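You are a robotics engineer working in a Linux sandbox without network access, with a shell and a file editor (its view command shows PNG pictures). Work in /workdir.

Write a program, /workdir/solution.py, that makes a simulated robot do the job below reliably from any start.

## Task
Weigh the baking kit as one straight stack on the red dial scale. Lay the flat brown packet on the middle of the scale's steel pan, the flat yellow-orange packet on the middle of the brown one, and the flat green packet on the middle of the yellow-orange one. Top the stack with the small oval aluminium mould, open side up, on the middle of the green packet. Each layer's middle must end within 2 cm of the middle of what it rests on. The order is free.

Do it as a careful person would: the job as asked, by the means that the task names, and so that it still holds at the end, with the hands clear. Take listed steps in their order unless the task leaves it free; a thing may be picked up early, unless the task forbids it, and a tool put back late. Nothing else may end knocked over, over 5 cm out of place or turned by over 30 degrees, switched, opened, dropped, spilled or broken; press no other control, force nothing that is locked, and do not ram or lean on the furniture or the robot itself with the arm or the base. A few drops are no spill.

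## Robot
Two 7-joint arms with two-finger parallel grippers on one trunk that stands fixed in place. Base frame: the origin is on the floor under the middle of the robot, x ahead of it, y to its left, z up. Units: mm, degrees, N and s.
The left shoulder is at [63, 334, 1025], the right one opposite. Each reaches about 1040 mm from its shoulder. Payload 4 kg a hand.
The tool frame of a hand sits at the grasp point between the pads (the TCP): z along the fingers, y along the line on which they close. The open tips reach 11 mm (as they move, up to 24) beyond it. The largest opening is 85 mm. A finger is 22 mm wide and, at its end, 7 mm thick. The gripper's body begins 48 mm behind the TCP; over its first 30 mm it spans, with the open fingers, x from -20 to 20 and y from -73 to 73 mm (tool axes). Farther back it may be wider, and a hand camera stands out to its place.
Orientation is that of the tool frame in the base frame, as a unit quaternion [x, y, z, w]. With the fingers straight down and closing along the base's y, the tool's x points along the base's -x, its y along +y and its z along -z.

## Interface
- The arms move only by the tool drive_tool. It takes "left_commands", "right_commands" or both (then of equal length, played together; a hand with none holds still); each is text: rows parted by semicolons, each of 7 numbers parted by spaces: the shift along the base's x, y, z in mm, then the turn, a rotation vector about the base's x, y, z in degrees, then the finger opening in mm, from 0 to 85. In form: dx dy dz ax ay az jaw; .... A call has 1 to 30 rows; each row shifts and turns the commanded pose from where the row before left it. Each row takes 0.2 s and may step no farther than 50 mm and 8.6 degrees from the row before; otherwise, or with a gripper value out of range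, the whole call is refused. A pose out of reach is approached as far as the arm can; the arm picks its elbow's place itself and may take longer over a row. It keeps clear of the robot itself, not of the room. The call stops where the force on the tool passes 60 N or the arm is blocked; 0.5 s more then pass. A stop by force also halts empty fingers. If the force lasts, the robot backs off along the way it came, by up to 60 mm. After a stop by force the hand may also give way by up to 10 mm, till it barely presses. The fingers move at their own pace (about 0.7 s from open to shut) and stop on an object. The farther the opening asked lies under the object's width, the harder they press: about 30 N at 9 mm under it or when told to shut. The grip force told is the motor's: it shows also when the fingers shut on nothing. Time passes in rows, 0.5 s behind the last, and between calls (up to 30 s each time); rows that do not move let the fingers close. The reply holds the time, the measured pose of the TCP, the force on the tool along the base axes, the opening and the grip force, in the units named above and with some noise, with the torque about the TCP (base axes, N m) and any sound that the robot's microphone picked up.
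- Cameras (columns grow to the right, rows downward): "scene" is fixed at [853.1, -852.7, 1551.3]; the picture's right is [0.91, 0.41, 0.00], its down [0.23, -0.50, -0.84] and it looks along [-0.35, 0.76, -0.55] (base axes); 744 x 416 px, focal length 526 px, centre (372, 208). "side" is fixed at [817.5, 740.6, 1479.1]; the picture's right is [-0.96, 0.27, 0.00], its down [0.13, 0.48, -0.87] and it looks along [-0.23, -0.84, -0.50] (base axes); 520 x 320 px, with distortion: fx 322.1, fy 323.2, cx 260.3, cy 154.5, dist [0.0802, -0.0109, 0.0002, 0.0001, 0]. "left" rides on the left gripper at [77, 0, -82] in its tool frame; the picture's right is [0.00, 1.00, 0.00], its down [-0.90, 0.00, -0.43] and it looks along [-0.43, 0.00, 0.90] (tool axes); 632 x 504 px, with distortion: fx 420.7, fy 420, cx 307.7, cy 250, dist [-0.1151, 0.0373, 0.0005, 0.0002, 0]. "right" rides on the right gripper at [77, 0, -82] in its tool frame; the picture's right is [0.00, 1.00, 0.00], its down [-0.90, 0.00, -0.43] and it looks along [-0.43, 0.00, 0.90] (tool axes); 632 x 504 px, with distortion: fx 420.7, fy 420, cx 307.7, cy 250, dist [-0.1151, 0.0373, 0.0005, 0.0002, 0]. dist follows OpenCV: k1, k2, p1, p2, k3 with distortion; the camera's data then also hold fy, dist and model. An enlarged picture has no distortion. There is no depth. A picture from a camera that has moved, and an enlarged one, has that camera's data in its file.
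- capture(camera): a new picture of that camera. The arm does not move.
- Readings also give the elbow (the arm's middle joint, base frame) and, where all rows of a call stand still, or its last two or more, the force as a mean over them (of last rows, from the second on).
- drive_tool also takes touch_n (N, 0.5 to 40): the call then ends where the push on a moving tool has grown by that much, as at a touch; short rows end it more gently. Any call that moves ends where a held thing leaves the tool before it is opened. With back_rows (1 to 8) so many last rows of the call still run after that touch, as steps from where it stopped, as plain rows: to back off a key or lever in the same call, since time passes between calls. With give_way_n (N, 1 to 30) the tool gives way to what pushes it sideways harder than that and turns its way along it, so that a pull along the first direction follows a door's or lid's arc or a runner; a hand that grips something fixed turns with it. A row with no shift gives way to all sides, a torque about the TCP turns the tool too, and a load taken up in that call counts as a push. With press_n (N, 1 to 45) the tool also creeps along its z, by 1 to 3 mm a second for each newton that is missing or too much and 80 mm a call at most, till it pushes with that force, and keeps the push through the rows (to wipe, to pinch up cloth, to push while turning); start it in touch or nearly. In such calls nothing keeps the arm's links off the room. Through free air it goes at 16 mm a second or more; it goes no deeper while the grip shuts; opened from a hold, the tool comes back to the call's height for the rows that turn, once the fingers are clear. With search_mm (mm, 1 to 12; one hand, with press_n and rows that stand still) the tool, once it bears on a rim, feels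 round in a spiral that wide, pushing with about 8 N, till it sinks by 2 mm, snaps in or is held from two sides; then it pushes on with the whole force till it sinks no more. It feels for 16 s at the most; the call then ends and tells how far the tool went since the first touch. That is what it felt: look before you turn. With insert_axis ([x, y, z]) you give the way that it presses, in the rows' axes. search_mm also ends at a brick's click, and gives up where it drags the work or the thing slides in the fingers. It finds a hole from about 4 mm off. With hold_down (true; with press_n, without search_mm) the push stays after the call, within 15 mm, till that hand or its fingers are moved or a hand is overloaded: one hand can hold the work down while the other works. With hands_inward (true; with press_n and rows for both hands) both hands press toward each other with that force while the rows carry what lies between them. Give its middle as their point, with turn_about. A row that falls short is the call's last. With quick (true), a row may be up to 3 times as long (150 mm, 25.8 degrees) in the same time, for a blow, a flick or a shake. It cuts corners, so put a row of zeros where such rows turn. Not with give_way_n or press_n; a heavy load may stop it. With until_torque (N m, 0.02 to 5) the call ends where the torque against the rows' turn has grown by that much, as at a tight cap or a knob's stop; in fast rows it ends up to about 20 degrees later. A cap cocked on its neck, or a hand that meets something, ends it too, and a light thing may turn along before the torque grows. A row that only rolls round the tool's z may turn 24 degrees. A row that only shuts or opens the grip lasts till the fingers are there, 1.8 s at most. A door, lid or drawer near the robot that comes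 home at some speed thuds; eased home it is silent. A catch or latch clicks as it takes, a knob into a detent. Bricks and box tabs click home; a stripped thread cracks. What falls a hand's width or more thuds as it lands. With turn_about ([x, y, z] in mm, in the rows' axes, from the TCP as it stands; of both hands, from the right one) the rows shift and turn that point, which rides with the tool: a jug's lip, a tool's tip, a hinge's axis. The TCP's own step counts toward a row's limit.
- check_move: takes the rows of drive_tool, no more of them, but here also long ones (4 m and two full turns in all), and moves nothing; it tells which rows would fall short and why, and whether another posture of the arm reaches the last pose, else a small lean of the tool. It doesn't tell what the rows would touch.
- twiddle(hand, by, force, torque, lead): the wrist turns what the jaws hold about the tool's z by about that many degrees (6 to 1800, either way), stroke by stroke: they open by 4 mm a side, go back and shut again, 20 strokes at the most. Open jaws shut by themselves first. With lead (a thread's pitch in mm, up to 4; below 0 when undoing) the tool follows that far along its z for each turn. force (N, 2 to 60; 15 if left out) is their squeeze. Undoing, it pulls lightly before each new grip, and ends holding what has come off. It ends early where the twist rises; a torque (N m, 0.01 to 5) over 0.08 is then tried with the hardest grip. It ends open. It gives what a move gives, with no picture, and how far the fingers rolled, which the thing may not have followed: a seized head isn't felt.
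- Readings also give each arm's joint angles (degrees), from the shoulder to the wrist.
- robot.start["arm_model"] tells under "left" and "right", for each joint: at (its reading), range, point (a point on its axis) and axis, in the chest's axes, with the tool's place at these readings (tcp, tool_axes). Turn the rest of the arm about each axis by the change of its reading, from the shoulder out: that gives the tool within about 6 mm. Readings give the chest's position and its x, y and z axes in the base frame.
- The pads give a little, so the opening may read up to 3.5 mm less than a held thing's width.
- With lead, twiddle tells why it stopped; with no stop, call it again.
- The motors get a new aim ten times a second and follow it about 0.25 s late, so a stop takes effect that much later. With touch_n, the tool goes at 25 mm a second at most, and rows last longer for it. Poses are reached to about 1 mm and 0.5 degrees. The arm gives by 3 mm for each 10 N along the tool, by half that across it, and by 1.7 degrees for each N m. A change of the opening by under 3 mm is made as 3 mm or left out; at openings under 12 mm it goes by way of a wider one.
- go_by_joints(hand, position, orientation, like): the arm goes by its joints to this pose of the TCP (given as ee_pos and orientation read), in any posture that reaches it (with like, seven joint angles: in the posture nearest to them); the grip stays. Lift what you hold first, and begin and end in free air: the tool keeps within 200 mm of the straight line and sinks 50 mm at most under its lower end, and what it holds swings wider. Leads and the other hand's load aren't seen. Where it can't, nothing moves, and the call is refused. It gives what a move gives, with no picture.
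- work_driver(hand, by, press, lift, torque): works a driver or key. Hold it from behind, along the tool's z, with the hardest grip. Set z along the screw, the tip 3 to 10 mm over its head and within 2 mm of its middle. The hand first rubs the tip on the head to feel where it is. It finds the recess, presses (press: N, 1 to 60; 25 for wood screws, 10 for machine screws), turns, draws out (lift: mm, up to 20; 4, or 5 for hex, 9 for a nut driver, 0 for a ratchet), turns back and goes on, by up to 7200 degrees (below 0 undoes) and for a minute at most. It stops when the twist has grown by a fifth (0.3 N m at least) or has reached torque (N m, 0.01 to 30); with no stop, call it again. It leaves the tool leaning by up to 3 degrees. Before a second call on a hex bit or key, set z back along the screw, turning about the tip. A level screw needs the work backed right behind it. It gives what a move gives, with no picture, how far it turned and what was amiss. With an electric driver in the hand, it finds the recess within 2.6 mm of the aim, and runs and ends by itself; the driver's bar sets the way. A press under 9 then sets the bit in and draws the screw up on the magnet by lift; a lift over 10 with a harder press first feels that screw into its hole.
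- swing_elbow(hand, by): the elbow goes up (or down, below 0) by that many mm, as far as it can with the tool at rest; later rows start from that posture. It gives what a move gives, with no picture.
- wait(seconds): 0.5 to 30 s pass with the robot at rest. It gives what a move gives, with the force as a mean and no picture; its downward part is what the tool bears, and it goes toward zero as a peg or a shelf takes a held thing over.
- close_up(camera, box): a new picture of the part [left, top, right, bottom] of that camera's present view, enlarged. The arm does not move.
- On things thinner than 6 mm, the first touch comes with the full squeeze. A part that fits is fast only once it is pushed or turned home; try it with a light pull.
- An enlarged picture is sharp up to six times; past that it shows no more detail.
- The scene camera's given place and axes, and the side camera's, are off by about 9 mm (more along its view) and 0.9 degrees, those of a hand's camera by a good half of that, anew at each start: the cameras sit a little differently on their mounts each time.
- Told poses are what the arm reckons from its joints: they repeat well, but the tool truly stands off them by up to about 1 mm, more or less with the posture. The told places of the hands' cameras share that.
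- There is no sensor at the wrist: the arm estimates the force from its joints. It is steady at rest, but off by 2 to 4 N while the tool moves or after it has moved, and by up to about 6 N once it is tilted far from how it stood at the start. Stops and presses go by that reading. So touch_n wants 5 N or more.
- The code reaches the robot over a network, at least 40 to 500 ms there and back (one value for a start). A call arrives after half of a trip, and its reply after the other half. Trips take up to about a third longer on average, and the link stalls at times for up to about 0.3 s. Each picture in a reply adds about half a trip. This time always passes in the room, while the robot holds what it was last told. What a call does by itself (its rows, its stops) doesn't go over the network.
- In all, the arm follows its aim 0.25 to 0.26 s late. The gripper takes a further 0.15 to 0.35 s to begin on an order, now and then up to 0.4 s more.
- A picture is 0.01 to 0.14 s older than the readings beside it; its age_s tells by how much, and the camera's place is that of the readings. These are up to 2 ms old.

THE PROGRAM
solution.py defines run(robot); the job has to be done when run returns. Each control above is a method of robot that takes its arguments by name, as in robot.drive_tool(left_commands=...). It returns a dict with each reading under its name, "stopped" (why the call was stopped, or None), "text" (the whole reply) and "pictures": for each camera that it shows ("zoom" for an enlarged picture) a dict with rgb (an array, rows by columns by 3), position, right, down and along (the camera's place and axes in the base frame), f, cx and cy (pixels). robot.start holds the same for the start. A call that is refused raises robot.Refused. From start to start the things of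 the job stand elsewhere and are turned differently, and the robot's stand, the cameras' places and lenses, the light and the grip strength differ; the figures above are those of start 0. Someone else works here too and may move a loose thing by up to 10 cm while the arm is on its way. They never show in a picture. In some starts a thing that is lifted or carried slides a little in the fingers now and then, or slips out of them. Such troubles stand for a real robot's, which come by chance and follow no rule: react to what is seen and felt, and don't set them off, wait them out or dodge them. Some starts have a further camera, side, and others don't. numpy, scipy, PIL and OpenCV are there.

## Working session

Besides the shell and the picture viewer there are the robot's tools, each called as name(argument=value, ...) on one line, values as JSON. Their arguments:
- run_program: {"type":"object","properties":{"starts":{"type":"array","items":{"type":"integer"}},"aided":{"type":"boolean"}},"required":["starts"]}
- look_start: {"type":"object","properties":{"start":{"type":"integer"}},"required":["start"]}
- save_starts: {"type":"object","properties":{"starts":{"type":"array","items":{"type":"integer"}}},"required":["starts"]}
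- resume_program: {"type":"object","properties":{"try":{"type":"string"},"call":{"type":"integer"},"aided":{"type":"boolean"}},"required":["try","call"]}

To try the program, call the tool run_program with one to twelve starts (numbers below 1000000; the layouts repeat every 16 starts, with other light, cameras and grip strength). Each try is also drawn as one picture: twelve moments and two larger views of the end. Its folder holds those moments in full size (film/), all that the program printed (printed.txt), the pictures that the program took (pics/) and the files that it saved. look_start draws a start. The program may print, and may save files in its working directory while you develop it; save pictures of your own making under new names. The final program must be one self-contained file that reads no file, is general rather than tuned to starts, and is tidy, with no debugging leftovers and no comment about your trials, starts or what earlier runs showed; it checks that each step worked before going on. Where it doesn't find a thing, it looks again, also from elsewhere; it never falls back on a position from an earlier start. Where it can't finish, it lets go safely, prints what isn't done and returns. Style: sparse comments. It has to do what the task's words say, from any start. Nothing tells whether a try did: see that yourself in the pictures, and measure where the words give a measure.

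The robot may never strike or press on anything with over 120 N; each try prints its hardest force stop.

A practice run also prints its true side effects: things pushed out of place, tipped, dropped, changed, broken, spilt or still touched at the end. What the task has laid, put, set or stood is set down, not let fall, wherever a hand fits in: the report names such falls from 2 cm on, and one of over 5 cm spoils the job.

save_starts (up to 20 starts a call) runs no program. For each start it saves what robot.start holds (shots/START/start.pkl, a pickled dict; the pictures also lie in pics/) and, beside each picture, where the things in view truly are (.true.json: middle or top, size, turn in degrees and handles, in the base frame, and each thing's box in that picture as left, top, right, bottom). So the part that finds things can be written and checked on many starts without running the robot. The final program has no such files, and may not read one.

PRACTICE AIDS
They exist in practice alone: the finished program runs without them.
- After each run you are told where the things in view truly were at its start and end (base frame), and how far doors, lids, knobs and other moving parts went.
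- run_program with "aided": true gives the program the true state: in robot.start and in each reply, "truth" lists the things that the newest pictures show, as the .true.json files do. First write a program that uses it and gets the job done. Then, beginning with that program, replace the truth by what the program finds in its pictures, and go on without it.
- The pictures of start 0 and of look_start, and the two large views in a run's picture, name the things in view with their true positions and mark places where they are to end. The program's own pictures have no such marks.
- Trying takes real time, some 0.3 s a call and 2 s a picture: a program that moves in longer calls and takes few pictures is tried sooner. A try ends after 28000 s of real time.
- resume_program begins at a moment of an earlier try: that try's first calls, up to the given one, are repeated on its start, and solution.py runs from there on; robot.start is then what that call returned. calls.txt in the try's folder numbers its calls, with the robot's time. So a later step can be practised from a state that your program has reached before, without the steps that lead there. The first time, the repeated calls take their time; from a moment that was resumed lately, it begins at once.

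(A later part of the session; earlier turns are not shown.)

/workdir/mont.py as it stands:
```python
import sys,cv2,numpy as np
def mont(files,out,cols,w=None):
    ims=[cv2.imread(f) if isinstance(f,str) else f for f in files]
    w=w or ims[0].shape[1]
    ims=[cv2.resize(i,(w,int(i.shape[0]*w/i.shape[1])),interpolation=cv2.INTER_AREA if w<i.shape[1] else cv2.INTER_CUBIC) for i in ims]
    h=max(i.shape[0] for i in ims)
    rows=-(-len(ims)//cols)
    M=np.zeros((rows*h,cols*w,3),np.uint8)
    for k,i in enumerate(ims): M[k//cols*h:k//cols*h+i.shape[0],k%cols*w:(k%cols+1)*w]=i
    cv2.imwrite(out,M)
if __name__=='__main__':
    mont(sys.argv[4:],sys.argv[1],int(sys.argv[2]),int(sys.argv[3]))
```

run_program(starts=[1,3,4,6,8,10,12,15], aided=true)

```text
start 1: the program ran to its end; ended at 70 s after 30 calls; force stops 0; side effects: none; picture: runs/007_start1/film.png
truly, at the start (base frame, mm): cornstarch packet middle [628.0, -191.0, 886.0], turned 0.0 degrees; dial scale pan top [810.0, -200.0, 1080.0], turned -90.0 degrees; muscovado packet middle [542.0, -146.0, 886.0], turned 0.0 degrees; pandan packet middle [740.0, 70.0, 886.0], turned 0.0 degrees; llanera mould middle [740.0, 374.0, 916.0], turned 0.0 degrees
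truly, at the end (base frame, mm): cornstarch packet middle [628.0, -191.0, 886.0], turned 0.0 degrees; dial scale pan top [810.0, -200.0, 1080.0], turned -90.0 degrees; muscovado packet middle [542.0, -146.0, 886.0], turned 0.0 degrees; pandan packet middle [740.0, 70.0, 886.0], turned 0.0 degrees; llanera mould middle [740.0, 374.0, 916.0], turned 0.0 degrees
truly, parts that move: scale pan slides from -3 (shut) to 24 (open) mm: -0 at the start, -0 to -0 on the way, -0 at the end
.3 -149.7 1270.4] err [0.3 0.3 0.4] 0.4 F [-0.5, -1.5, -3.0] w 85.3 0.0 q [7.4, 31.7, -21.0, 27.5, 7.8, 97.4, 9.8] elbow [278.0, -306.9, 1384.0] stop None pics []
right at [ 470.2 -498.6 1270.3] err [0.2 1.4 0.3] 0.4 F [-0.6, -1.0, 0.6] w 85.3 0.1 q [-40.3, -5.2, -1.4, 83.5, -25.3, 70.3, 40.4] elbow [27.0, -309.0, 1444.0] stop None pics []
left at [ 560.4  330.5 1280.7] err [0.4 0.5 0.7] 0.3 F [0.4, -1.9, -1.5] w 85.3 0.1 q [35.3, -8.8, 29.1, 90.9, 10.3, 47.1, -8.0] elbow [13.0, 370.9, 1440.9] stop None pics []
left at [ 540.2   60.8 1239.5] err [ 0.2  0.8 -0.5] 0.2 F [0.6, -2.3, 1.3] w 85.3 0.1 q [55.4, 29.0, -1.9, 56.5, 56.1, 98.1, -90.3] elbow [179.9, 164.9, 1392.9] stop None pics []
left at [ 640.3  148.4 1270.7] err [ 0.3 -1.6  0.7] 0.3 F [-1.9, -0.2, -0.5] w 85.3 0.1 q [8.0, 31.1, -19.5, 28.6, 7.0, 96.5, 10.0] elbow [274.0, 306.1, 1386.0] stop None pics []
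left at [ 471.1  500.4 1269.7] err [ 1.1  0.4 -0.3] 0.3 F [-0.7, -2.4, -1.5] w 85.3 0.1 q [-35.3, -4.9, 3.5, 83.5, -25.3, 70.3, 41.0] elbow [28.1, 313.9, 1444.0] stop None pics []
right at [ 598.1 -191.4 1030.1] err [ 0.1 -0.4  0.1] 0.1 F [-1.1, -1.8, 1.1] w 85.3 0.1 q [-1.8, 19.3, -28.8, 96.8, 31.8, 41.9, -42.9] elbow [196.1, -339.8, 1423.0] stop None pics []
right at [ 470.1 -499.7 1270.1] err [0.1 0.3 0.1] 0.2 F [-2.2, 1.0, -0.4] w 85.3 0.1 q [-40.6, -5.0, -1.3, 83.4, -25.6, 70.6, 41.0] elbow [28.9, -310.1, 1444.1] stop None pics []
left at [ 639.7   69.3 1029.5] err [-0.3 -0.7 -0.5] 0.5 F [1.0, -1.6, -1.0] w 85.3 0.0 q [15.2, 31.2, -27.5, 79.0, 40.3, 53.5, -55.7] elbow [269.9, 279.2, 1386.0] stop None pics []
left at [ 469.8  500.  1270.8] err [-0.2  0.   0.8] 0.6 F [0.2, -1.7, -1.2] w 85.3 0.1 q [-38.0, -4.7, 1.0, 82.8, -25.3, 71.2, 41.0] elbow [29.0, 312.9, 1444.0] stop None pics []
left at [ 730.5  354.8 1029.3] err [ 0.5  0.8 -0.7] 0.2 F [1.6, -1.6, -0.6] w 85.3 0.0 q [-10.2, 29.0, -11.3, 82.4, 7.5, 34.0, -2.9] elbow [258.9, 370.9, 1394.1] stop None pics []
left at [ 468.2  499.8 1270.7] err [-1.8 -0.2  0.7] 0.3 F [0.5, -0.7, -1.1] w 85.3 0.1 q [-44.5, -5.2, -4.7, 83.4, -26.1, 70.8, 41.3] elbow [29.2, 306.9, 1444.0] stop None pics []
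right at [ 748.8 -202.2 1251.2] err [-1.2 -2.2  1.2] 0.1 F [-1.1, -0.2, 0.0] w 85.3 0.1 q [4.8, 29.1, -22.3, 46.5, 26.6, 66.6, -22.5] elbow [262.1, -318.9, 1393.9] stop None pics []
right at [ 470.9 -497.4 1269.1] err [ 0.9  2.6 -0.9] 0.2 F [-1.4, 1.2, 0.5] w 85.3 0.1 q [-43.3, -5.1, -4.0, 83.8, -26.1, 70.2, 41.2] elbow [29.0, -308.1, 1444.0] stop None pics []

start 3: the program ran to its end; ended at 64 s after 30 calls; force stops 0; side effects: none; picture: runs/007_start3/film.png
truly, at the start (base frame, mm): cornstarch packet middle [836.0, -374.0, 886.0], turned 0.0 degrees; dial scale pan top [810.0, -200.0, 1080.0], turned -90.0 degrees; muscovado packet middle [561.0, -103.0, 886.0], turned 0.0 degrees; pandan packet middle [645.0, 36.0, 886.0], turned 0.0 degrees; llanera mould middle [789.0, 280.0, 916.0], turned 0.0 degrees
truly, at the end (base frame, mm): cornstarch packet middle [836.0, -374.0, 886.0], turned 0.0 degrees; dial scale pan top [810.0, -200.0, 1080.0], turned -90.0 degrees; muscovado packet middle [561.0, -103.0, 886.0], turned 0.0 degrees; pandan packet middle [645.0, 36.0, 886.0], turned 0.0 degrees; llanera mould middle [789.0, 280.0, 916.0], turned 0.0 degrees
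truly, parts that move: scale pan slides from -3 (shut) to 24 (open) mm: -0 at the start, -0 to -0 on the way, -0 at the end
t [ 639.5 -149.9 1269.3] err [-0.5  0.1 -0.7] 0.3 F [0.5, -1.8, 0.2] w 85.1 0.1 q [7.4, 30.8, -20.0, 29.4, 6.9, 96.0, 9.9] elbow [273.2, -308.1, 1387.1] stop None pics []
right at [ 471.2 -499.7 1270.5] err [1.2 0.3 0.5] 0.6 F [0.7, -0.6, 3.1] w 85.1 0.1 q [-35.5, -4.9, 2.5, 83.0, -24.1, 70.4, 39.8] elbow [28.0, -314.0, 1444.0] stop None pics []
left at [ 560.2  329.8 1280.7] err [ 0.2 -0.2  0.7] 0.3 F [0.4, 3.7, -0.3] w 85.1 0.0 q [34.5, -8.8, 28.1, 91.0, 10.9, 46.9, -8.9] elbow [12.9, 369.9, 1440.8] stop None pics []
left at [ 539.8   59.9 1239.4] err [-0.2 -0.1 -0.6] 0.2 F [-1.7, 2.6, 0.5] w 85.1 0.1 q [55.4, 29.2, -2.1, 56.1, 56.2, 98.4, -90.3] elbow [180.9, 164.1, 1392.0] stop None pics []
left at [ 639.9  150.9 1271. ] err [-0.1  0.9  1. ] 0.5 F [-0.3, 2.2, -1.7] w 85.1 0.1 q [7.3, 31.0, -19.6, 28.7, 6.3, 96.5, 10.0] elbow [274.0, 308.1, 1386.1] stop None pics []
left at [ 469.4  500.  1269.9] err [-0.6  0.  -0.1] 0.3 F [0.9, 2.5, -1.9] w 85.1 0.0 q [-35.4, -5.1, 3.1, 83.4, -24.6, 70.4, 40.6] elbow [26.9, 313.0, 1443.9] stop None pics []
right at [ 639.5 -373.9 1029.9] err [-0.5  0.1 -0.1] 0.3 F [-0.8, -2.6, 2.3] w 85.1 0.1 q [-15.6, 19.8, -12.9, 94.1, 3.4, 36.4, 2.6] elbow [195.0, -373.1, 1421.1] stop None pics []
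right at [ 470.9 -500.3 1269.2] err [ 0.9 -0.3 -0.8] 0.4 F [-0.6, -2.9, 1.6] w 85.1 0.1 q [-38.2, -5.0, 0.9, 83.7, -25.7, 70.2, 41.4] elbow [27.8, -312.1, 1443.9] stop None pics []
left at [ 615.    35.2 1030.4] err [ 0.  -0.8  0.4] 0.2 F [-0.1, 2.1, 0.2] w 85.1 0.1 q [17.4, 31.8, -31.7, 79.0, 44.0, 56.7, -61.6] elbow [271.2, 270.9, 1384.1] stop None pics []
left at [ 470.4  499.7 1270.2] err [ 0.4 -0.3  0.2] 0.2 F [-0.9, 3.1, -1.6] w 85.1 0.1 q [-36.4, -4.9, 2.4, 83.3, -25.1, 70.6, 40.6] elbow [28.0, 313.1, 1443.9] stop None pics []
left at [ 778.9  259.5 1029.8] err [-0.1 -0.5 -0.2] 0.3 F [-1.3, 2.3, -1.5] w 85.1 0.1 q [1.3, 35.8, -11.1, 70.4, 17.4, 40.2, -18.4] elbow [305.2, 330.0, 1367.0] stop None pics []
left at [ 470.5  500.4 1270.3] err [0.5 0.4 0.3] 0.3 F [-0.3, 2.2, -2.1] w 85.1 0.1 q [-43.0, -5.0, -3.7, 83.4, -25.6, 70.3, 41.1] elbow [29.0, 309.3, 1444.1] stop None pics []
right at [ 749.4 -201.6 1250.3] err [-0.6 -1.6  0.3] 0.5 F [-0.3, -0.9, 1.9] w 85.1 0.1 q [6.4, 29.4, -19.0, 45.4, 24.1, 67.3, -21.6] elbow [264.1, -313.2, 1391.8] stop None pics []
right at [ 469.8 -499.2 1271. ] err [-0.2  0.8  1. ] 0.4 F [1.2, -1.0, 2.5] w 85.1 0.1 q [-39.1, -5.3, 0.1, 83.8, -25.8, 70.2, 41.5] elbow [26.0, -310.2, 1443.8] stop None pics []

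start 4: the program ran to its end; ended at 69 s after 30 calls; force stops 0; side effects: none; picture: runs/007_start4/film.png
truly, at the start (base frame, mm): cornstarch packet middle [607.0, -307.0, 886.0], turned 0.0 degrees; dial scale pan top [810.0, -250.0, 1080.0], turned -90.0 degrees; muscovado packet middle [636.0, -196.0, 886.0], turned 0.0 degrees; pandan packet middle [839.0, 79.0, 886.0], turned 0.0 degrees; llanera mould middle [740.0, 308.0, 916.0], turned 0.0 degrees
truly, at the end (base frame, mm): cornstarch packet middle [607.0, -307.0, 886.0], turned 0.0 degrees; dial scale pan top [810.0, -250.0, 1080.0], turned -90.0 degrees; muscovado packet middle [636.0, -196.0, 886.0], turned 0.0 degrees; pandan packet middle [839.0, 79.0, 886.0], turned 0.0 degrees; llanera mould middle [740.0, 308.0, 916.0], turned 0.0 degrees; ribbed canister middle [675.0, 788.0, 1004.0], turned 0.0 degrees
truly, parts that move: scale pan slides from -3 (shut) to 24 (open) mm: -0 at the start, -0 to -0 on the way, -0 at the end
.3 -151.2 1269.7] err [ 0.3 -1.2 -0.3] 0.2 F [0.5, 0.2, -0.6] w 85.1 0.0 q [7.1, 31.1, -20.7, 28.9, 7.4, 96.4, 9.9] elbow [274.0, -308.9, 1386.1] stop None pics []
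right at [ 470.4 -501.1 1270.2] err [ 0.4 -1.1  0.2] 0.3 F [1.6, 0.0, -0.5] w 85.1 0.0 q [-36.6, -5.1, 2.2, 83.5, -25.1, 70.1, 40.6] elbow [27.1, -312.0, 1443.9] stop None pics []
left at [ 559.5  329.8 1279.6] err [-0.5 -0.2 -0.4] 0.4 F [-0.1, 0.1, -0.4] w 85.1 0.2 q [33.0, -8.9, 26.9, 91.5, 10.2, 46.3, -8.1] elbow [10.9, 369.1, 1441.0] stop None pics []
left at [ 540.7   61.3 1240. ] err [0.7 1.3 0. ] 0.3 F [-0.2, 0.2, -0.3] w 85.1 0.1 q [54.4, 29.4, -3.6, 55.7, 56.9, 99.1, -90.2] elbow [183.9, 164.9, 1390.9] stop None pics []
left at [ 639.4  148.8 1269.2] err [-0.6 -1.2 -0.8] 0.2 F [1.1, -0.7, -1.1] w 85.1 0.0 q [7.3, 31.0, -21.5, 29.1, 8.3, 96.3, 9.2] elbow [274.0, 309.0, 1387.0] stop None pics []
left at [ 469.9  500.2 1269.8] err [-0.1  0.2 -0.2] 0.4 F [0.3, 0.3, -0.4] w 85.1 0.0 q [-37.9, -5.0, 1.4, 83.5, -25.8, 70.5, 41.2] elbow [28.1, 312.1, 1443.9] stop None pics []
right at [ 577.5 -306.2 1029.3] err [ 0.5  0.8 -0.7] 0.3 F [0.7, -1.3, 0.6] w 85.1 0.1 q [-12.1, 12.2, -18.6, 104.8, 11.1, 33.9, -12.5] elbow [144.0, -354.2, 1436.0] stop None pics []
right at [ 471.3 -499.2 1269.6] err [ 1.3  0.8 -0.4] 0.3 F [1.4, -0.5, -1.5] w 85.1 0.1 q [-33.6, -5.0, 4.3, 83.2, -24.2, 70.3, 39.9] elbow [26.9, -314.9, 1444.1] stop None pics []
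left at [ 640.7   79.8 1029.7] err [ 0.7  0.8 -0.3] 0.2 F [-0.1, 0.5, -0.3] w 85.1 0.1 q [13.1, 30.8, -28.6, 79.8, 40.0, 52.9, -54.3] elbow [269.0, 288.0, 1388.0] stop None pics []
left at [ 470.4  499.3 1269. ] err [ 0.4 -0.7 -1. ] 0.0 F [0.3, 0.0, -0.5] w 85.1 0.1 q [-38.6, -5.1, 0.4, 83.7, -25.5, 70.2, 40.9] elbow [27.1, 311.0, 1444.1] stop None pics []
left at [ 729.8  289.2 1030.7] err [-0.2  1.2  0.7] 0.3 F [0.2, 0.1, -1.1] w 85.1 0.1 q [-4.4, 29.4, -14.5, 81.6, 18.1, 36.1, -17.9] elbow [264.0, 351.2, 1391.9] stop None pics []
left at [ 470.   499.6 1269.7] err [ 0.  -0.4 -0.3] 0.3 F [0.3, -0.3, -0.3] w 85.1 0.1 q [-46.7, -5.1, -6.7, 83.6, -26.4, 70.4, 41.8] elbow [30.1, 306.1, 1443.9] stop None pics []
right at [ 749.7 -251.1 1251.2] err [-0.3 -1.1  1.2] 0.3 F [1.7, -0.7, -0.5] w 85.1 0.1 q [2.3, 26.7, -14.5, 49.6, 17.1, 63.4, -15.0] elbow [248.2, -328.1, 1401.1] stop None pics []
right at [ 470.2 -499.9 1269.6] err [ 0.2  0.1 -0.4] 0.3 F [0.3, 0.4, -1.0] w 85.1 0.0 q [-37.0, -5.0, 1.7, 83.4, -24.9, 70.4, 40.8] elbow [28.0, -311.9, 1443.9] stop None pics []

start 6: the program ran to its end; ended at 68 s after 30 calls; force stops 0; side effects: none; picture: runs/007_start6/film.png
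truly, at the start (base frame, mm): cornstarch packet middle [688.0, -151.0, 886.0], turned 0.0 degrees; dial scale pan top [810.0, -250.0, 1080.0], turned -90.0 degrees; muscovado packet middle [544.0, -113.0, 886.0], turned 0.0 degrees; pandan packet middle [740.0, 15.0, 886.0], turned 0.0 degrees; llanera mould middle [671.0, 230.0, 916.0], turned 0.0 degrees; rattan basket middle [671.0, 230.0, 933.0], turned -6.0 degrees
truly, at the end (base frame, mm): cornstarch packet middle [688.0, -151.0, 886.0], turned 0.0 degrees; dial scale pan top [810.0, -250.0, 1080.0], turned -90.0 degrees; muscovado packet middle [544.0, -113.0, 886.0], turned 0.0 degrees; pandan packet middle [740.0, 15.0, 886.0], turned 0.0 degrees; llanera mould middle [671.0, 230.0, 916.0], turned 0.0 degrees; ribbed canister middle [606.0, 710.0, 1004.0], turned 0.0 degrees; ribbed canister middle [711.0, 710.0, 1004.0], turned 0.0 degrees; turf mat middle [681.0, 480.0, 886.0], turned 0.0 degrees; wooden kitchen sign middle [827.0, 515.0, 1083.0], turned -10.0 degrees
truly, parts that move: scale pan slides from -3 (shut) to 24 (open) mm: -0 at the start, -0 to -0 on the way, -0 at the end
 640.7 -150.7 1270.9] err [ 0.7 -0.7  0.9] 0.2 F [-2.3, -1.5, -0.5] w 85.1 0.1 q [7.7, 31.7, -20.2, 27.2, 7.5, 97.6, 9.9] elbow [278.0, -305.8, 1384.0] stop None pics []
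right at [ 470.  -498.3 1269.4] err [ 0.   1.7 -0.6] 0.2 F [-2.3, -1.6, -1.2] w 85.1 0.1 q [-36.2, -5.3, 2.2, 83.8, -24.8, 70.0, 40.3] elbow [26.0, -312.0, 1444.1] stop None pics []
left at [ 560.4  330.6 1280.6] err [0.4 0.6 0.6] 0.4 F [1.3, 1.6, -0.2] w 85.1 0.1 q [35.0, -8.7, 28.9, 90.5, 10.3, 47.5, -8.2] elbow [14.0, 370.0, 1441.0] stop None pics []
left at [ 539.8   60.5 1239. ] err [-0.2  0.5 -1. ] 0.7 F [1.9, 1.2, -0.1] w 85.1 0.0 q [55.6, 28.9, -1.7, 57.1, 56.3, 97.7, -90.2] elbow [178.9, 165.0, 1393.1] stop None pics []
left at [ 640.6  149.4 1270.5] err [ 0.6 -0.6  0.5] 0.4 F [1.1, 0.5, 0.1] w 85.1 0.1 q [8.3, 31.8, -19.3, 26.9, 7.0, 97.8, 9.5] elbow [279.2, 304.0, 1383.0] stop None pics []
left at [ 470.2  499.2 1269.5] err [ 0.2 -0.8 -0.5] 0.1 F [1.4, 0.9, -0.5] w 85.1 0.0 q [-38.3, -5.2, 0.5, 83.7, -25.2, 70.1, 40.8] elbow [27.0, 311.1, 1444.0] stop None pics []
right at [ 638.9 -151.5 1028.6] err [-1.1 -0.5 -1.4] 0.3 F [-1.4, -1.5, 0.7] w 85.1 0.0 q [5.8, 25.8, -25.6, 87.4, 34.4, 45.9, -46.0] elbow [240.2, -318.0, 1405.0] stop None pics []
right at [ 470.6 -500.3 1271.4] err [ 0.6 -0.3  1.4] 0.3 F [-1.2, -1.3, -0.5] w 85.1 0.1 q [-38.4, -4.8, 0.8, 82.9, -25.6, 71.0, 41.1] elbow [28.7, -312.9, 1443.9] stop None pics []
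left at [ 639.4   15.7 1030.9] err [-0.6  0.7  0.9] 0.4 F [0.0, 0.4, -0.1] w 85.1 0.1 q [19.7, 35.6, -30.7, 72.3, 44.3, 58.9, -60.0] elbow [289.9, 253.8, 1369.0] stop None pics []
left at [ 470.2  499.  1269.7] err [ 0.2 -1.  -0.3] 0.3 F [0.6, -0.2, 1.0] w 85.1 0.1 q [-39.8, -5.0, -0.9, 83.4, -25.3, 70.4, 41.0] elbow [28.0, 309.9, 1443.9] stop None pics []
left at [ 661.   211.1 1031.2] err [0.  1.1 1.2] 0.5 F [1.1, 0.6, -0.4] w 85.1 0.0 q [0.1, 23.4, -22.2, 92.6, 33.9, 36.0, -41.1] elbow [225.2, 334.8, 1412.2] stop None pics []
left at [ 469.3  500.4 1268.6] err [-0.7  0.4 -1.4] 0.7 F [0.3, 1.1, 0.5] w 85.1 0.1 q [-47.4, -4.6, -6.8, 83.1, -27.0, 71.4, 42.8] elbow [33.0, 308.0, 1443.9] stop None pics []
right at [ 748.7 -251.1 1250.6] err [-1.3 -1.1  0.6] 0.1 F [-1.4, -1.8, -0.9] w 85.1 0.2 q [0.6, 26.9, -17.9, 49.7, 19.3, 63.7, -15.8] elbow [248.0, -333.9, 1401.0] stop None pics []
right at [ 470.3 -499.3 1268.6] err [ 0.3  0.7 -1.4] 0.3 F [-1.9, -3.0, 0.6] w 85.1 0.1 q [-41.0, -5.2, -1.9, 83.9, -25.6, 70.0, 41.1] elbow [28.0, -308.9, 1444.0] stop None pics []

start 8: the program ran to its end; ended at 63 s after 30 calls; force stops 0; side effects: none; picture: runs/007_start8/film.png
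truly, at the start (base frame, mm): cornstarch packet middle [630.0, -468.0, 886.0], turned 0.0 degrees; dial scale pan top [810.0, -250.0, 1080.0], turned -90.0 degrees; muscovado packet middle [680.0, -140.0, 886.0], turned 0.0 degrees; pandan packet middle [792.0, -107.0, 886.0], turned 0.0 degrees; llanera mould middle [740.0, 272.0, 916.0], turned 0.0 degrees
truly, at the end (base frame, mm): cornstarch packet middle [630.0, -468.0, 886.0], turned 0.0 degrees; dial scale pan top [810.0, -250.0, 1080.0], turned -90.0 degrees; muscovado packet middle [680.0, -140.0, 886.0], turned 0.0 degrees; pandan packet middle [792.0, -107.0, 886.0], turned 0.0 degrees; llanera mould middle [740.0, 272.0, 916.0], turned 0.0 degrees; ribbed canister middle [675.0, 752.0, 1004.0], turned 0.0 degrees
truly, parts that move: scale pan slides from -3 (shut) to 24 (open) mm: -0 at the start, -0 to -0 on the way, -0 at the end
641.  -150.  1268.7] err [ 1.   0.  -1.3] 0.4 F [0.6, -1.2, 1.9] w 85.2 0.1 q [7.1, 31.1, -20.5, 29.1, 7.0, 96.2, 9.7] elbow [274.9, -309.2, 1385.9] stop None pics []
right at [ 469.1 -500.5 1269.7] err [-0.9 -0.5 -0.3] 0.4 F [0.7, 1.0, -0.9] w 85.2 0.0 q [-36.4, -5.3, 2.4, 83.8, -25.1, 70.0, 41.0] elbow [26.0, -311.8, 1444.0] stop None pics []
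left at [ 561.1  330.8 1280.5] err [1.1 0.8 0.5] 0.2 F [0.9, 3.0, 2.4] w 85.2 0.1 q [35.3, -8.7, 29.2, 90.6, 10.2, 47.2, -7.9] elbow [13.9, 370.1, 1441.0] stop None pics []
left at [ 539.5   58.5 1239.1] err [-0.5 -1.5 -0.9] 0.2 F [-0.2, 2.9, 2.9] w 85.2 0.0 q [55.8, 29.5, -1.6, 55.9, 56.2, 98.6, -90.2] elbow [181.0, 162.1, 1391.0] stop None pics []
left at [ 639.6  150.1 1271. ] err [-0.4  0.1  1. ] 0.3 F [-0.4, 1.2, 0.6] w 85.2 0.0 q [7.7, 31.1, -19.3, 28.5, 6.4, 96.7, 9.9] elbow [274.0, 306.9, 1386.1] stop None pics []
left at [ 470.4  500.3 1269.9] err [ 0.4  0.3 -0.1] 0.3 F [-1.3, 2.5, 3.0] w 85.2 0.0 q [-35.2, -5.1, 3.3, 83.5, -24.7, 70.2, 40.6] elbow [27.0, 313.0, 1443.8] stop None pics []
right at [ 600.1 -468.1 1030.3] err [ 0.1 -0.1  0.3] 0.3 F [-0.5, -1.0, -0.7] w 85.2 0.0 q [-27.0, 17.3, -9.6, 97.2, -10.0, 37.4, 24.8] elbow [168.1, -390.9, 1427.1] stop None pics []
right at [ 469.3 -499.4 1269.5] err [-0.7  0.6 -0.5] 0.2 F [-0.5, -0.6, 1.7] w 85.2 0.1 q [-39.1, -5.1, 0.1, 83.6, -25.6, 70.5, 41.1] elbow [26.8, -310.9, 1443.9] stop None pics []
right at [ 639.9 -106.9 1030.6] err [-0.1  0.1  0.6] 0.4 F [1.2, 0.1, -0.1] w 85.2 0.0 q [9.8, 28.9, -28.2, 82.4, 37.7, 50.8, -51.0] elbow [259.1, -301.9, 1395.1] stop None pics []
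right at [ 471.3 -498.8 1270. ] err [1.3 1.2 0. ] 0.4 F [-0.7, -1.3, 1.3] w 85.2 0.1 q [-39.5, -5.2, -0.6, 83.8, -25.6, 69.8, 41.0] elbow [27.2, -309.8, 1444.0] stop None pics []
left at [ 730.1  253.2 1029.5] err [ 0.1  1.2 -0.5] 0.4 F [-1.0, 0.9, 1.7] w 85.2 0.1 q [1.3, 29.7, -12.0, 81.3, 20.1, 36.2, -23.2] elbow [267.0, 330.9, 1391.0] stop None pics []
left at [ 469.6  499.9 1271.9] err [-0.4 -0.1  1.9] 0.2 F [-0.1, 1.3, 1.3] w 85.2 0.1 q [-42.9, -4.9, -3.1, 83.0, -26.1, 71.1, 41.5] elbow [30.0, 309.0, 1444.2] stop None pics []
right at [ 750.5 -248.9 1249.8] err [ 0.5  1.1 -0.2] 0.3 F [-0.8, -1.7, 0.9] w 85.2 0.0 q [0.7, 27.5, -18.3, 48.5, 19.4, 64.6, -16.0] elbow [253.0, -332.9, 1398.9] stop None pics []
right at [ 468.6 -501.2 1270.7] err [-1.4 -1.2  0.7] 0.4 F [1.0, -0.1, -1.2] w 85.2 0.0 q [-41.9, -5.2, -1.9, 83.7, -26.4, 70.4, 42.1] elbow [28.0, -308.0, 1443.9] stop None pics []

start 10: the program ran to its end; ended at 65 s after 30 calls; force stops 0; side effects: none; picture: runs/007_start10/film.png
truly, at the start (base frame, mm): cornstarch packet middle [772.0, -206.0, 886.0], turned 0.0 degrees; dial scale pan top [810.0, -50.0, 1080.0], turned -90.0 degrees; muscovado packet middle [560.0, 61.0, 886.0], turned 0.0 degrees; pandan packet middle [698.0, 215.0, 886.0], turned 0.0 degrees; llanera mould middle [694.0, 430.0, 916.0], turned 0.0 degrees
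truly, at the end (base frame, mm): cornstarch packet middle [772.0, -206.0, 886.0], turned 0.0 degrees; dial scale pan top [810.0, -50.0, 1080.0], turned -90.0 degrees; muscovado packet middle [560.0, 61.0, 886.0], turned 0.0 degrees; pandan packet middle [698.0, 215.0, 886.0], turned 0.0 degrees; llanera mould middle [694.0, 430.0, 916.0], turned 0.0 degrees; rattan basket middle [694.0, 430.0, 933.0], turned -6.0 degrees
truly, parts that move: scale pan slides from -3 (shut) to 24 (open) mm: -0 at the start, -0 to -0 on the way, -0 at the end

right at [ 640.7 -149.9 1268.3] err [ 0.7  0.1 -1.7] 0.2 F [0.0, 1.2, -0.3] w 85.2 0.1 q [6.9, 31.0, -21.3, 29.5, 7.7, 95.8, 9.8] elbow [274.0, -310.2, 1386.9] stop None pics []
right at [ 469.8 -500.4 1270.2] err [-0.2 -0.4  0.2] 0.2 F [-0.1, 1.6, 1.1] w 85.2 0.1 q [-37.3, -5.1, 1.5, 83.4, -25.0, 70.4, 40.7] elbow [27.1, -312.0, 1444.1] stop None pics []
left at [ 560.8  330.6 1279.4] err [ 0.8  0.6 -0.6] 0.4 F [-0.6, 1.4, 1.9] w 85.2 0.1 q [35.0, -8.8, 28.6, 91.1, 11.1, 46.8, -9.0] elbow [13.9, 369.9, 1440.8] stop None pics []
left at [ 539.1   59.6 1241.2] err [-0.9 -0.4  1.2] 0.5 F [-2.0, 1.3, 1.5] w 85.2 0.0 q [55.6, 29.1, -1.8, 56.0, 56.0, 98.4, -89.7] elbow [179.9, 164.0, 1393.1] stop None pics []
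left at [ 640.4  149.  1268.9] err [ 0.4 -1.  -1.1] 0.4 F [-0.1, 0.1, 2.4] w 85.2 0.0 q [7.7, 31.2, -19.4, 28.6, 6.4, 96.6, 9.8] elbow [275.1, 306.9, 1386.0] stop None pics []
left at [ 469.2  500.9 1270. ] err [-0.8  0.9  0. ] 0.5 F [-1.3, 0.8, 1.3] w 85.2 0.0 q [-35.1, -5.3, 3.6, 83.9, -25.1, 69.9, 40.4] elbow [25.1, 312.0, 1444.0] stop None pics []
right at [ 640.2 -205.5 1030.4] err [0.2 0.5 0.4] 0.1 F [0.1, 0.9, -0.4] w 85.2 0.1 q [2.8, 22.5, -19.0, 90.6, 25.2, 41.4, -33.7] elbow [218.9, -328.0, 1414.0] stop None pics []
right at [ 469.5 -501.3 1269.4] err [-0.5 -1.3 -0.6] 0.2 F [0.0, 1.0, 0.4] w 85.2 0.0 q [-36.7, -5.0, 2.3, 83.5, -25.1, 70.3, 40.9] elbow [26.9, -311.9, 1444.0] stop None pics []
left at [ 638.8  214.5 1031.2] err [-1.2 -0.5  1.2] 0.5 F [0.8, 0.5, 1.6] w 85.2 0.1 q [1.3, 22.0, -19.6, 91.2, 24.8, 41.1, -32.3] elbow [216.0, 331.9, 1416.0] stop None pics []
left at [ 469.8  500.4 1270.1] err [-0.2  0.4  0.1] 0.3 F [-0.1, 0.5, 0.0] w 85.2 0.1 q [-38.3, -4.9, 0.7, 83.2, -25.2, 70.7, 40.5] elbow [28.1, 311.9, 1443.8] stop None pics []
left at [ 684.2  409.7 1030.1] err [ 0.2 -0.3  0.1] 0.2 F [-1.3, 1.3, 1.5] w 85.2 0.0 q [-18.3, 23.9, -11.5, 90.5, -1.6, 31.3, 10.4] elbow [218.9, 387.9, 1409.9] stop None pics []
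left at [ 470.1  499.7 1270.6] err [ 0.1 -0.3  0.6] 0.4 F [-0.1, -0.6, 1.2] w 85.2 0.1 q [-43.7, -5.0, -4.4, 83.1, -25.5, 70.7, 40.9] elbow [30.0, 307.8, 1443.9] stop None pics []
right at [ 749.8  -50.5 1250.1] err [-0.2 -0.5  0.1] 0.4 F [-0.4, 0.3, 0.2] w 85.2 0.1 q [25.8, 42.6, -21.7, 21.4, 39.0, 81.6, -30.6] elbow [317.1, -212.0, 1336.0] stop None pics []
right at [ 470.8 -499.  1270.1] err [0.8 1.  0.1] 0.5 F [0.6, 0.3, 0.6] w 85.2 0.0 q [-36.0, -5.3, 2.9, 84.1, -25.7, 69.8, 41.1] elbow [25.9, -311.9, 1444.0] stop None pics []

start 12: the program ran to its end; ended at 66 s after 30 calls; force stops 0; side effects: none; picture: runs/007_start12/film.png
truly, at the start (base frame, mm): cornstarch packet middle [707.0, -394.0, 886.0], turned 0.0 degrees; dial scale pan top [810.0, -250.0, 1080.0], turned -90.0 degrees; muscovado packet middle [504.0, -191.0, 886.0], turned 0.0 degrees; pandan packet middle [687.0, -157.0, 886.0], turned 0.0 degrees; llanera mould middle [740.0, 282.0, 916.0], turned 0.0 degrees
truly, at the end (base frame, mm): cornstarch packet middle [707.0, -394.0, 886.0], turned 0.0 degrees; dial scale pan top [810.0, -250.0, 1080.0], turned -90.0 degrees; muscovado packet middle [504.0, -191.0, 886.0], turned 0.0 degrees; pandan packet middle [687.0, -157.0, 886.0], turned 0.0 degrees; llanera mould middle [740.0, 282.0, 916.0], turned 0.0 degrees; ribbed canister middle [675.0, 762.0, 1004.0], turned 0.0 degrees
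truly, parts that move: scale pan slides from -3 (shut) to 24 (open) mm: -0 at the start, -0 to -0 on the way, -0 at the end
[ 640.2 -150.2 1269.4] err [ 0.2 -0.2 -0.6] 0.4 F [-0.6, 0.1, 1.1] w 85.2 0.1 q [7.6, 31.0, -20.1, 29.0, 7.6, 96.3, 9.7] elbow [274.1, -307.0, 1387.0] stop None pics []
right at [ 469.3 -500.  1270.4] err [-0.7  0.   0.4] 0.3 F [-0.9, -0.8, 1.7] w 85.2 0.0 q [-36.5, -5.0, 2.7, 83.4, -25.6, 70.8, 41.0] elbow [27.0, -312.9, 1444.0] stop None pics []
left at [ 559.5  329.9 1280. ] err [-0.5 -0.1  0. ] 0.5 F [2.4, -1.2, -2.4] w 85.2 0.1 q [33.2, -8.6, 27.0, 90.9, 10.5, 47.2, -8.7] elbow [13.1, 367.9, 1441.0] stop None pics []
left at [ 539.7   60.  1241.3] err [-0.3  0.   1.3] 0.3 F [4.2, -0.1, -2.3] w 85.2 0.0 q [54.9, 29.1, -3.3, 56.2, 57.0, 98.6, -90.5] elbow [181.9, 166.1, 1393.0] stop None pics []
left at [ 640.   149.7 1269.4] err [ 0.  -0.3 -0.6] 0.2 F [1.7, -0.8, 0.1] w 85.2 0.1 q [7.4, 31.4, -20.8, 28.3, 7.7, 96.9, 9.8] elbow [276.2, 308.0, 1384.9] stop None pics []
left at [ 470.   500.3 1270.3] err [0.  0.3 0.3] 0.4 F [3.5, -0.1, 0.3] w 85.2 0.0 q [-36.8, -5.0, 1.8, 83.3, -24.9, 70.4, 40.7] elbow [26.9, 311.9, 1444.2] stop None pics []
right at [ 639.1 -393.6 1029.8] err [-0.9  0.4 -0.2] 0.7 F [-1.5, 0.7, 0.2] w 85.2 0.1 q [-18.1, 20.0, -12.6, 94.0, 0.5, 36.2, 7.4] elbow [194.0, -379.8, 1421.1] stop None pics []
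right at [ 471.4 -500.6 1269.9] err [ 1.4 -0.6 -0.1] 0.4 F [-0.8, 0.2, 1.4] w 85.2 0.0 q [-37.9, -4.8, 0.7, 83.1, -24.8, 70.4, 40.2] elbow [29.1, -312.9, 1444.0] stop None pics []
right at [ 640.1 -156.5 1029.1] err [ 0.1  0.5 -0.9] 0.2 F [-0.6, -0.4, 1.5] w 85.2 0.0 q [6.1, 25.5, -24.1, 87.2, 32.7, 45.7, -44.1] elbow [238.0, -317.2, 1406.0] stop None pics []
right at [ 469.7 -500.2 1270.5] err [-0.3 -0.2  0.5] 0.3 F [-1.0, -0.2, 1.2] w 85.2 0.1 q [-37.9, -5.0, 1.2, 83.4, -25.5, 70.5, 41.3] elbow [28.0, -312.0, 1444.0] stop None pics []
left at [ 730.5  262.1 1031.7] err [0.5 0.1 1.7] 0.3 F [2.7, 0.2, 0.5] w 85.2 0.1 q [-0.6, 29.6, -13.3, 81.2, 19.8, 36.3, -21.7] elbow [266.0, 338.0, 1390.9] stop None pics []
left at [ 468.5  499.6 1269.4] err [-1.5 -0.4 -0.6] 0.3 F [2.9, 0.6, -0.8] w 85.2 0.1 q [-43.9, -5.0, -3.9, 83.5, -26.4, 70.9, 42.0] elbow [29.0, 307.9, 1443.9] stop None pics []
right at [ 748.3 -251.7 1252.5] err [-1.7 -1.7  2.5] 0.3 F [-0.4, -0.1, 1.2] w 85.2 0.2 q [0.2, 26.8, -18.4, 49.6, 19.3, 63.8, -15.9] elbow [248.0, -335.1, 1401.1] stop None pics []
right at [ 471.5 -498.3 1268.1] err [ 1.5  1.7 -1.9] 0.3 F [-0.6, 0.0, 1.4] w 85.2 0.1 q [-41.2, -5.0, -2.4, 83.7, -25.4, 70.1, 40.7] elbow [29.0, -309.8, 1444.1] stop None pics []

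start 15: the program ran to its end; ended at 75 s after 30 calls; force stops 0; side effects: none; picture: runs/007_start15/film.png
truly, at the start (base frame, mm): cornstarch packet middle [537.0, -248.0, 886.0], turned 0.0 degrees; dial scale pan top [810.0, -300.0, 1080.0], turned -90.0 degrees; muscovado packet middle [615.0, -251.0, 886.0], turned 0.0 degrees; pandan packet middle [665.0, 36.0, 886.0], turned 0.0 degrees; llanera mould middle [740.0, 305.0, 916.0], turned 0.0 degrees; scale pan middle [810.0, -300.0, 1081.0], slid to -0.0 (shut -3.0, open 24.0)
truly, at the end (base frame, mm): cornstarch packet middle [537.0, -248.0, 886.0], turned 0.0 degrees; dial scale pan top [810.0, -300.0, 1080.0], turned -90.0 degrees; muscovado packet middle [615.0, -251.0, 886.0], turned 0.0 degrees; pandan packet middle [665.0, 36.0, 886.0], turned 0.0 degrees; llanera mould middle [740.0, 305.0, 916.0], turned 0.0 degrees; scale pan middle [810.0, -300.0, 1081.0], slid to -0.0 (shut -3.0, open 24.0); ribbed canister middle [675.0, 785.0, 1004.0], turned 0.0 degrees
truly, parts that move: scale pan slides from -3 (shut) to 24 (open) mm: -0 at the start, -0 to -0 on the way, -0 at the end
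[ 640.6 -149.5 1270.3] err [0.6 0.5 0.3] 0.4 F [-2.7, 1.0, -1.2] w 85.3 0.2 q [7.7, 31.4, -20.2, 28.1, 7.4, 96.9, 10.1] elbow [276.0, -307.1, 1385.2] stop None pics []
right at [ 469.2 -500.8 1270.3] err [-0.8 -0.8  0.3] 0.3 F [-1.2, -0.1, 0.9] w 85.3 0.1 q [-36.3, -5.2, 2.5, 83.6, -25.0, 70.2, 40.5] elbow [25.9, -312.0, 1444.0] stop None pics []
left at [ 560.6  330.3 1280. ] err [0.6 0.3 0. ] 0.2 F [0.2, -2.4, 1.4] w 85.3 0.2 q [34.8, -8.6, 28.4, 90.7, 10.7, 47.3, -8.4] elbow [13.9, 368.9, 1440.8] stop None pics []
left at [ 539.7   60.1 1240.2] err [-0.3  0.1  0.2] 0.4 F [1.1, -0.4, -1.7] w 85.3 0.1 q [55.5, 29.1, -1.7, 56.1, 55.9, 98.3, -90.4] elbow [180.0, 164.1, 1393.1] stop None pics []
left at [ 639.5  149.9 1269.4] err [-0.5 -0.1 -0.6] 0.4 F [-0.4, -1.2, -0.8] w 85.3 0.1 q [7.9, 30.9, -19.2, 29.0, 6.7, 96.4, 10.2] elbow [273.1, 305.9, 1386.9] stop None pics []
left at [ 471.8  499.6 1270.8] err [ 1.8 -0.4  0.8] 0.3 F [0.4, -1.9, 0.6] w 85.3 0.1 q [-35.0, -5.2, 3.4, 83.6, -25.0, 69.8, 40.3] elbow [25.9, 312.9, 1444.1] stop None pics []
right at [ 506.5 -246.9 1029.8] err [-0.5  1.1 -0.2] 0.3 F [-2.3, 0.2, 0.8] w 85.3 0.0 q [-18.0, 5.3, -36.0, 113.7, 20.5, 34.5, -31.3] elbow [91.1, -347.2, 1444.0] stop None pics []
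right at [ 470.4 -501.5 1270.4] err [ 0.4 -1.5  0.4] 0.3 F [-1.8, -0.6, 1.1] w 85.3 0.1 q [-39.1, -4.8, 0.2, 83.1, -25.5, 70.8, 40.9] elbow [29.9, -312.0, 1443.9] stop None pics []
left at [ 634.9   36.6 1030.1] err [-0.1  0.6  0.1] 0.2 F [0.1, -1.7, 1.0] w 85.3 0.0 q [18.6, 33.2, -28.2, 75.6, 41.3, 56.4, -57.7] elbow [278.0, 262.8, 1379.0] stop None pics []
left at [ 470.2  500.7 1271.4] err [0.2 0.7 1.4] 0.3 F [0.1, -3.5, 0.7] w 85.3 0.1 q [-34.4, -5.1, 4.3, 83.4, -25.1, 70.4, 40.8] elbow [26.0, 314.0, 1443.8] stop None pics []
left at [ 729.8  284.7 1029.8] err [-0.2 -0.3 -0.2] 0.4 F [-1.7, -3.1, 0.6] w 85.3 0.0 q [-2.1, 29.3, -11.8, 81.7, 16.6, 35.8, -17.3] elbow [264.0, 342.9, 1392.9] stop None pics []
left at [ 471.4  500.2 1269.6] err [ 1.4  0.2 -0.4] 0.2 F [1.1, -2.0, 1.0] w 85.3 0.1 q [-43.3, -4.8, -3.9, 83.3, -25.9, 70.5, 41.4] elbow [30.1, 309.1, 1444.0] stop None pics []
right at [ 750.3 -301.1 1250.1] err [ 0.3 -1.1  0.1] 0.2 F [-0.3, -0.8, 2.5] w 85.3 0.0 q [-3.1, 25.7, -12.7, 51.0, 11.1, 62.0, -7.7] elbow [241.0, -345.1, 1404.0] stop None pics []
right at [ 471.1 -498.2 1269.5] err [ 1.1  1.8 -0.5] 0.4 F [-1.3, 1.0, 1.8] w 85.3 0.0 q [-38.3, -4.9, 0.5, 83.4, -25.5, 70.5, 40.5] elbow [27.9, -312.0, 1444.0] stop None pics []
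```

```bash
cd /workdir
ls runs/007_start6/pics | grep png | tr '\n' ' '; python3 mont.py v/a.png 4 440 $(ls runs/007_start6/pics/*.png | grep -v /000_)
```

```text
000_left.png 000_right.png 000_scene.png 000_side.png 003_left.png 006_right.png 008_right.png 011_right.png 013_right.png 017_left.png 020_left.png 022_left.png 026_right.png 030_left.png 034_left.png 038_right.png 
```

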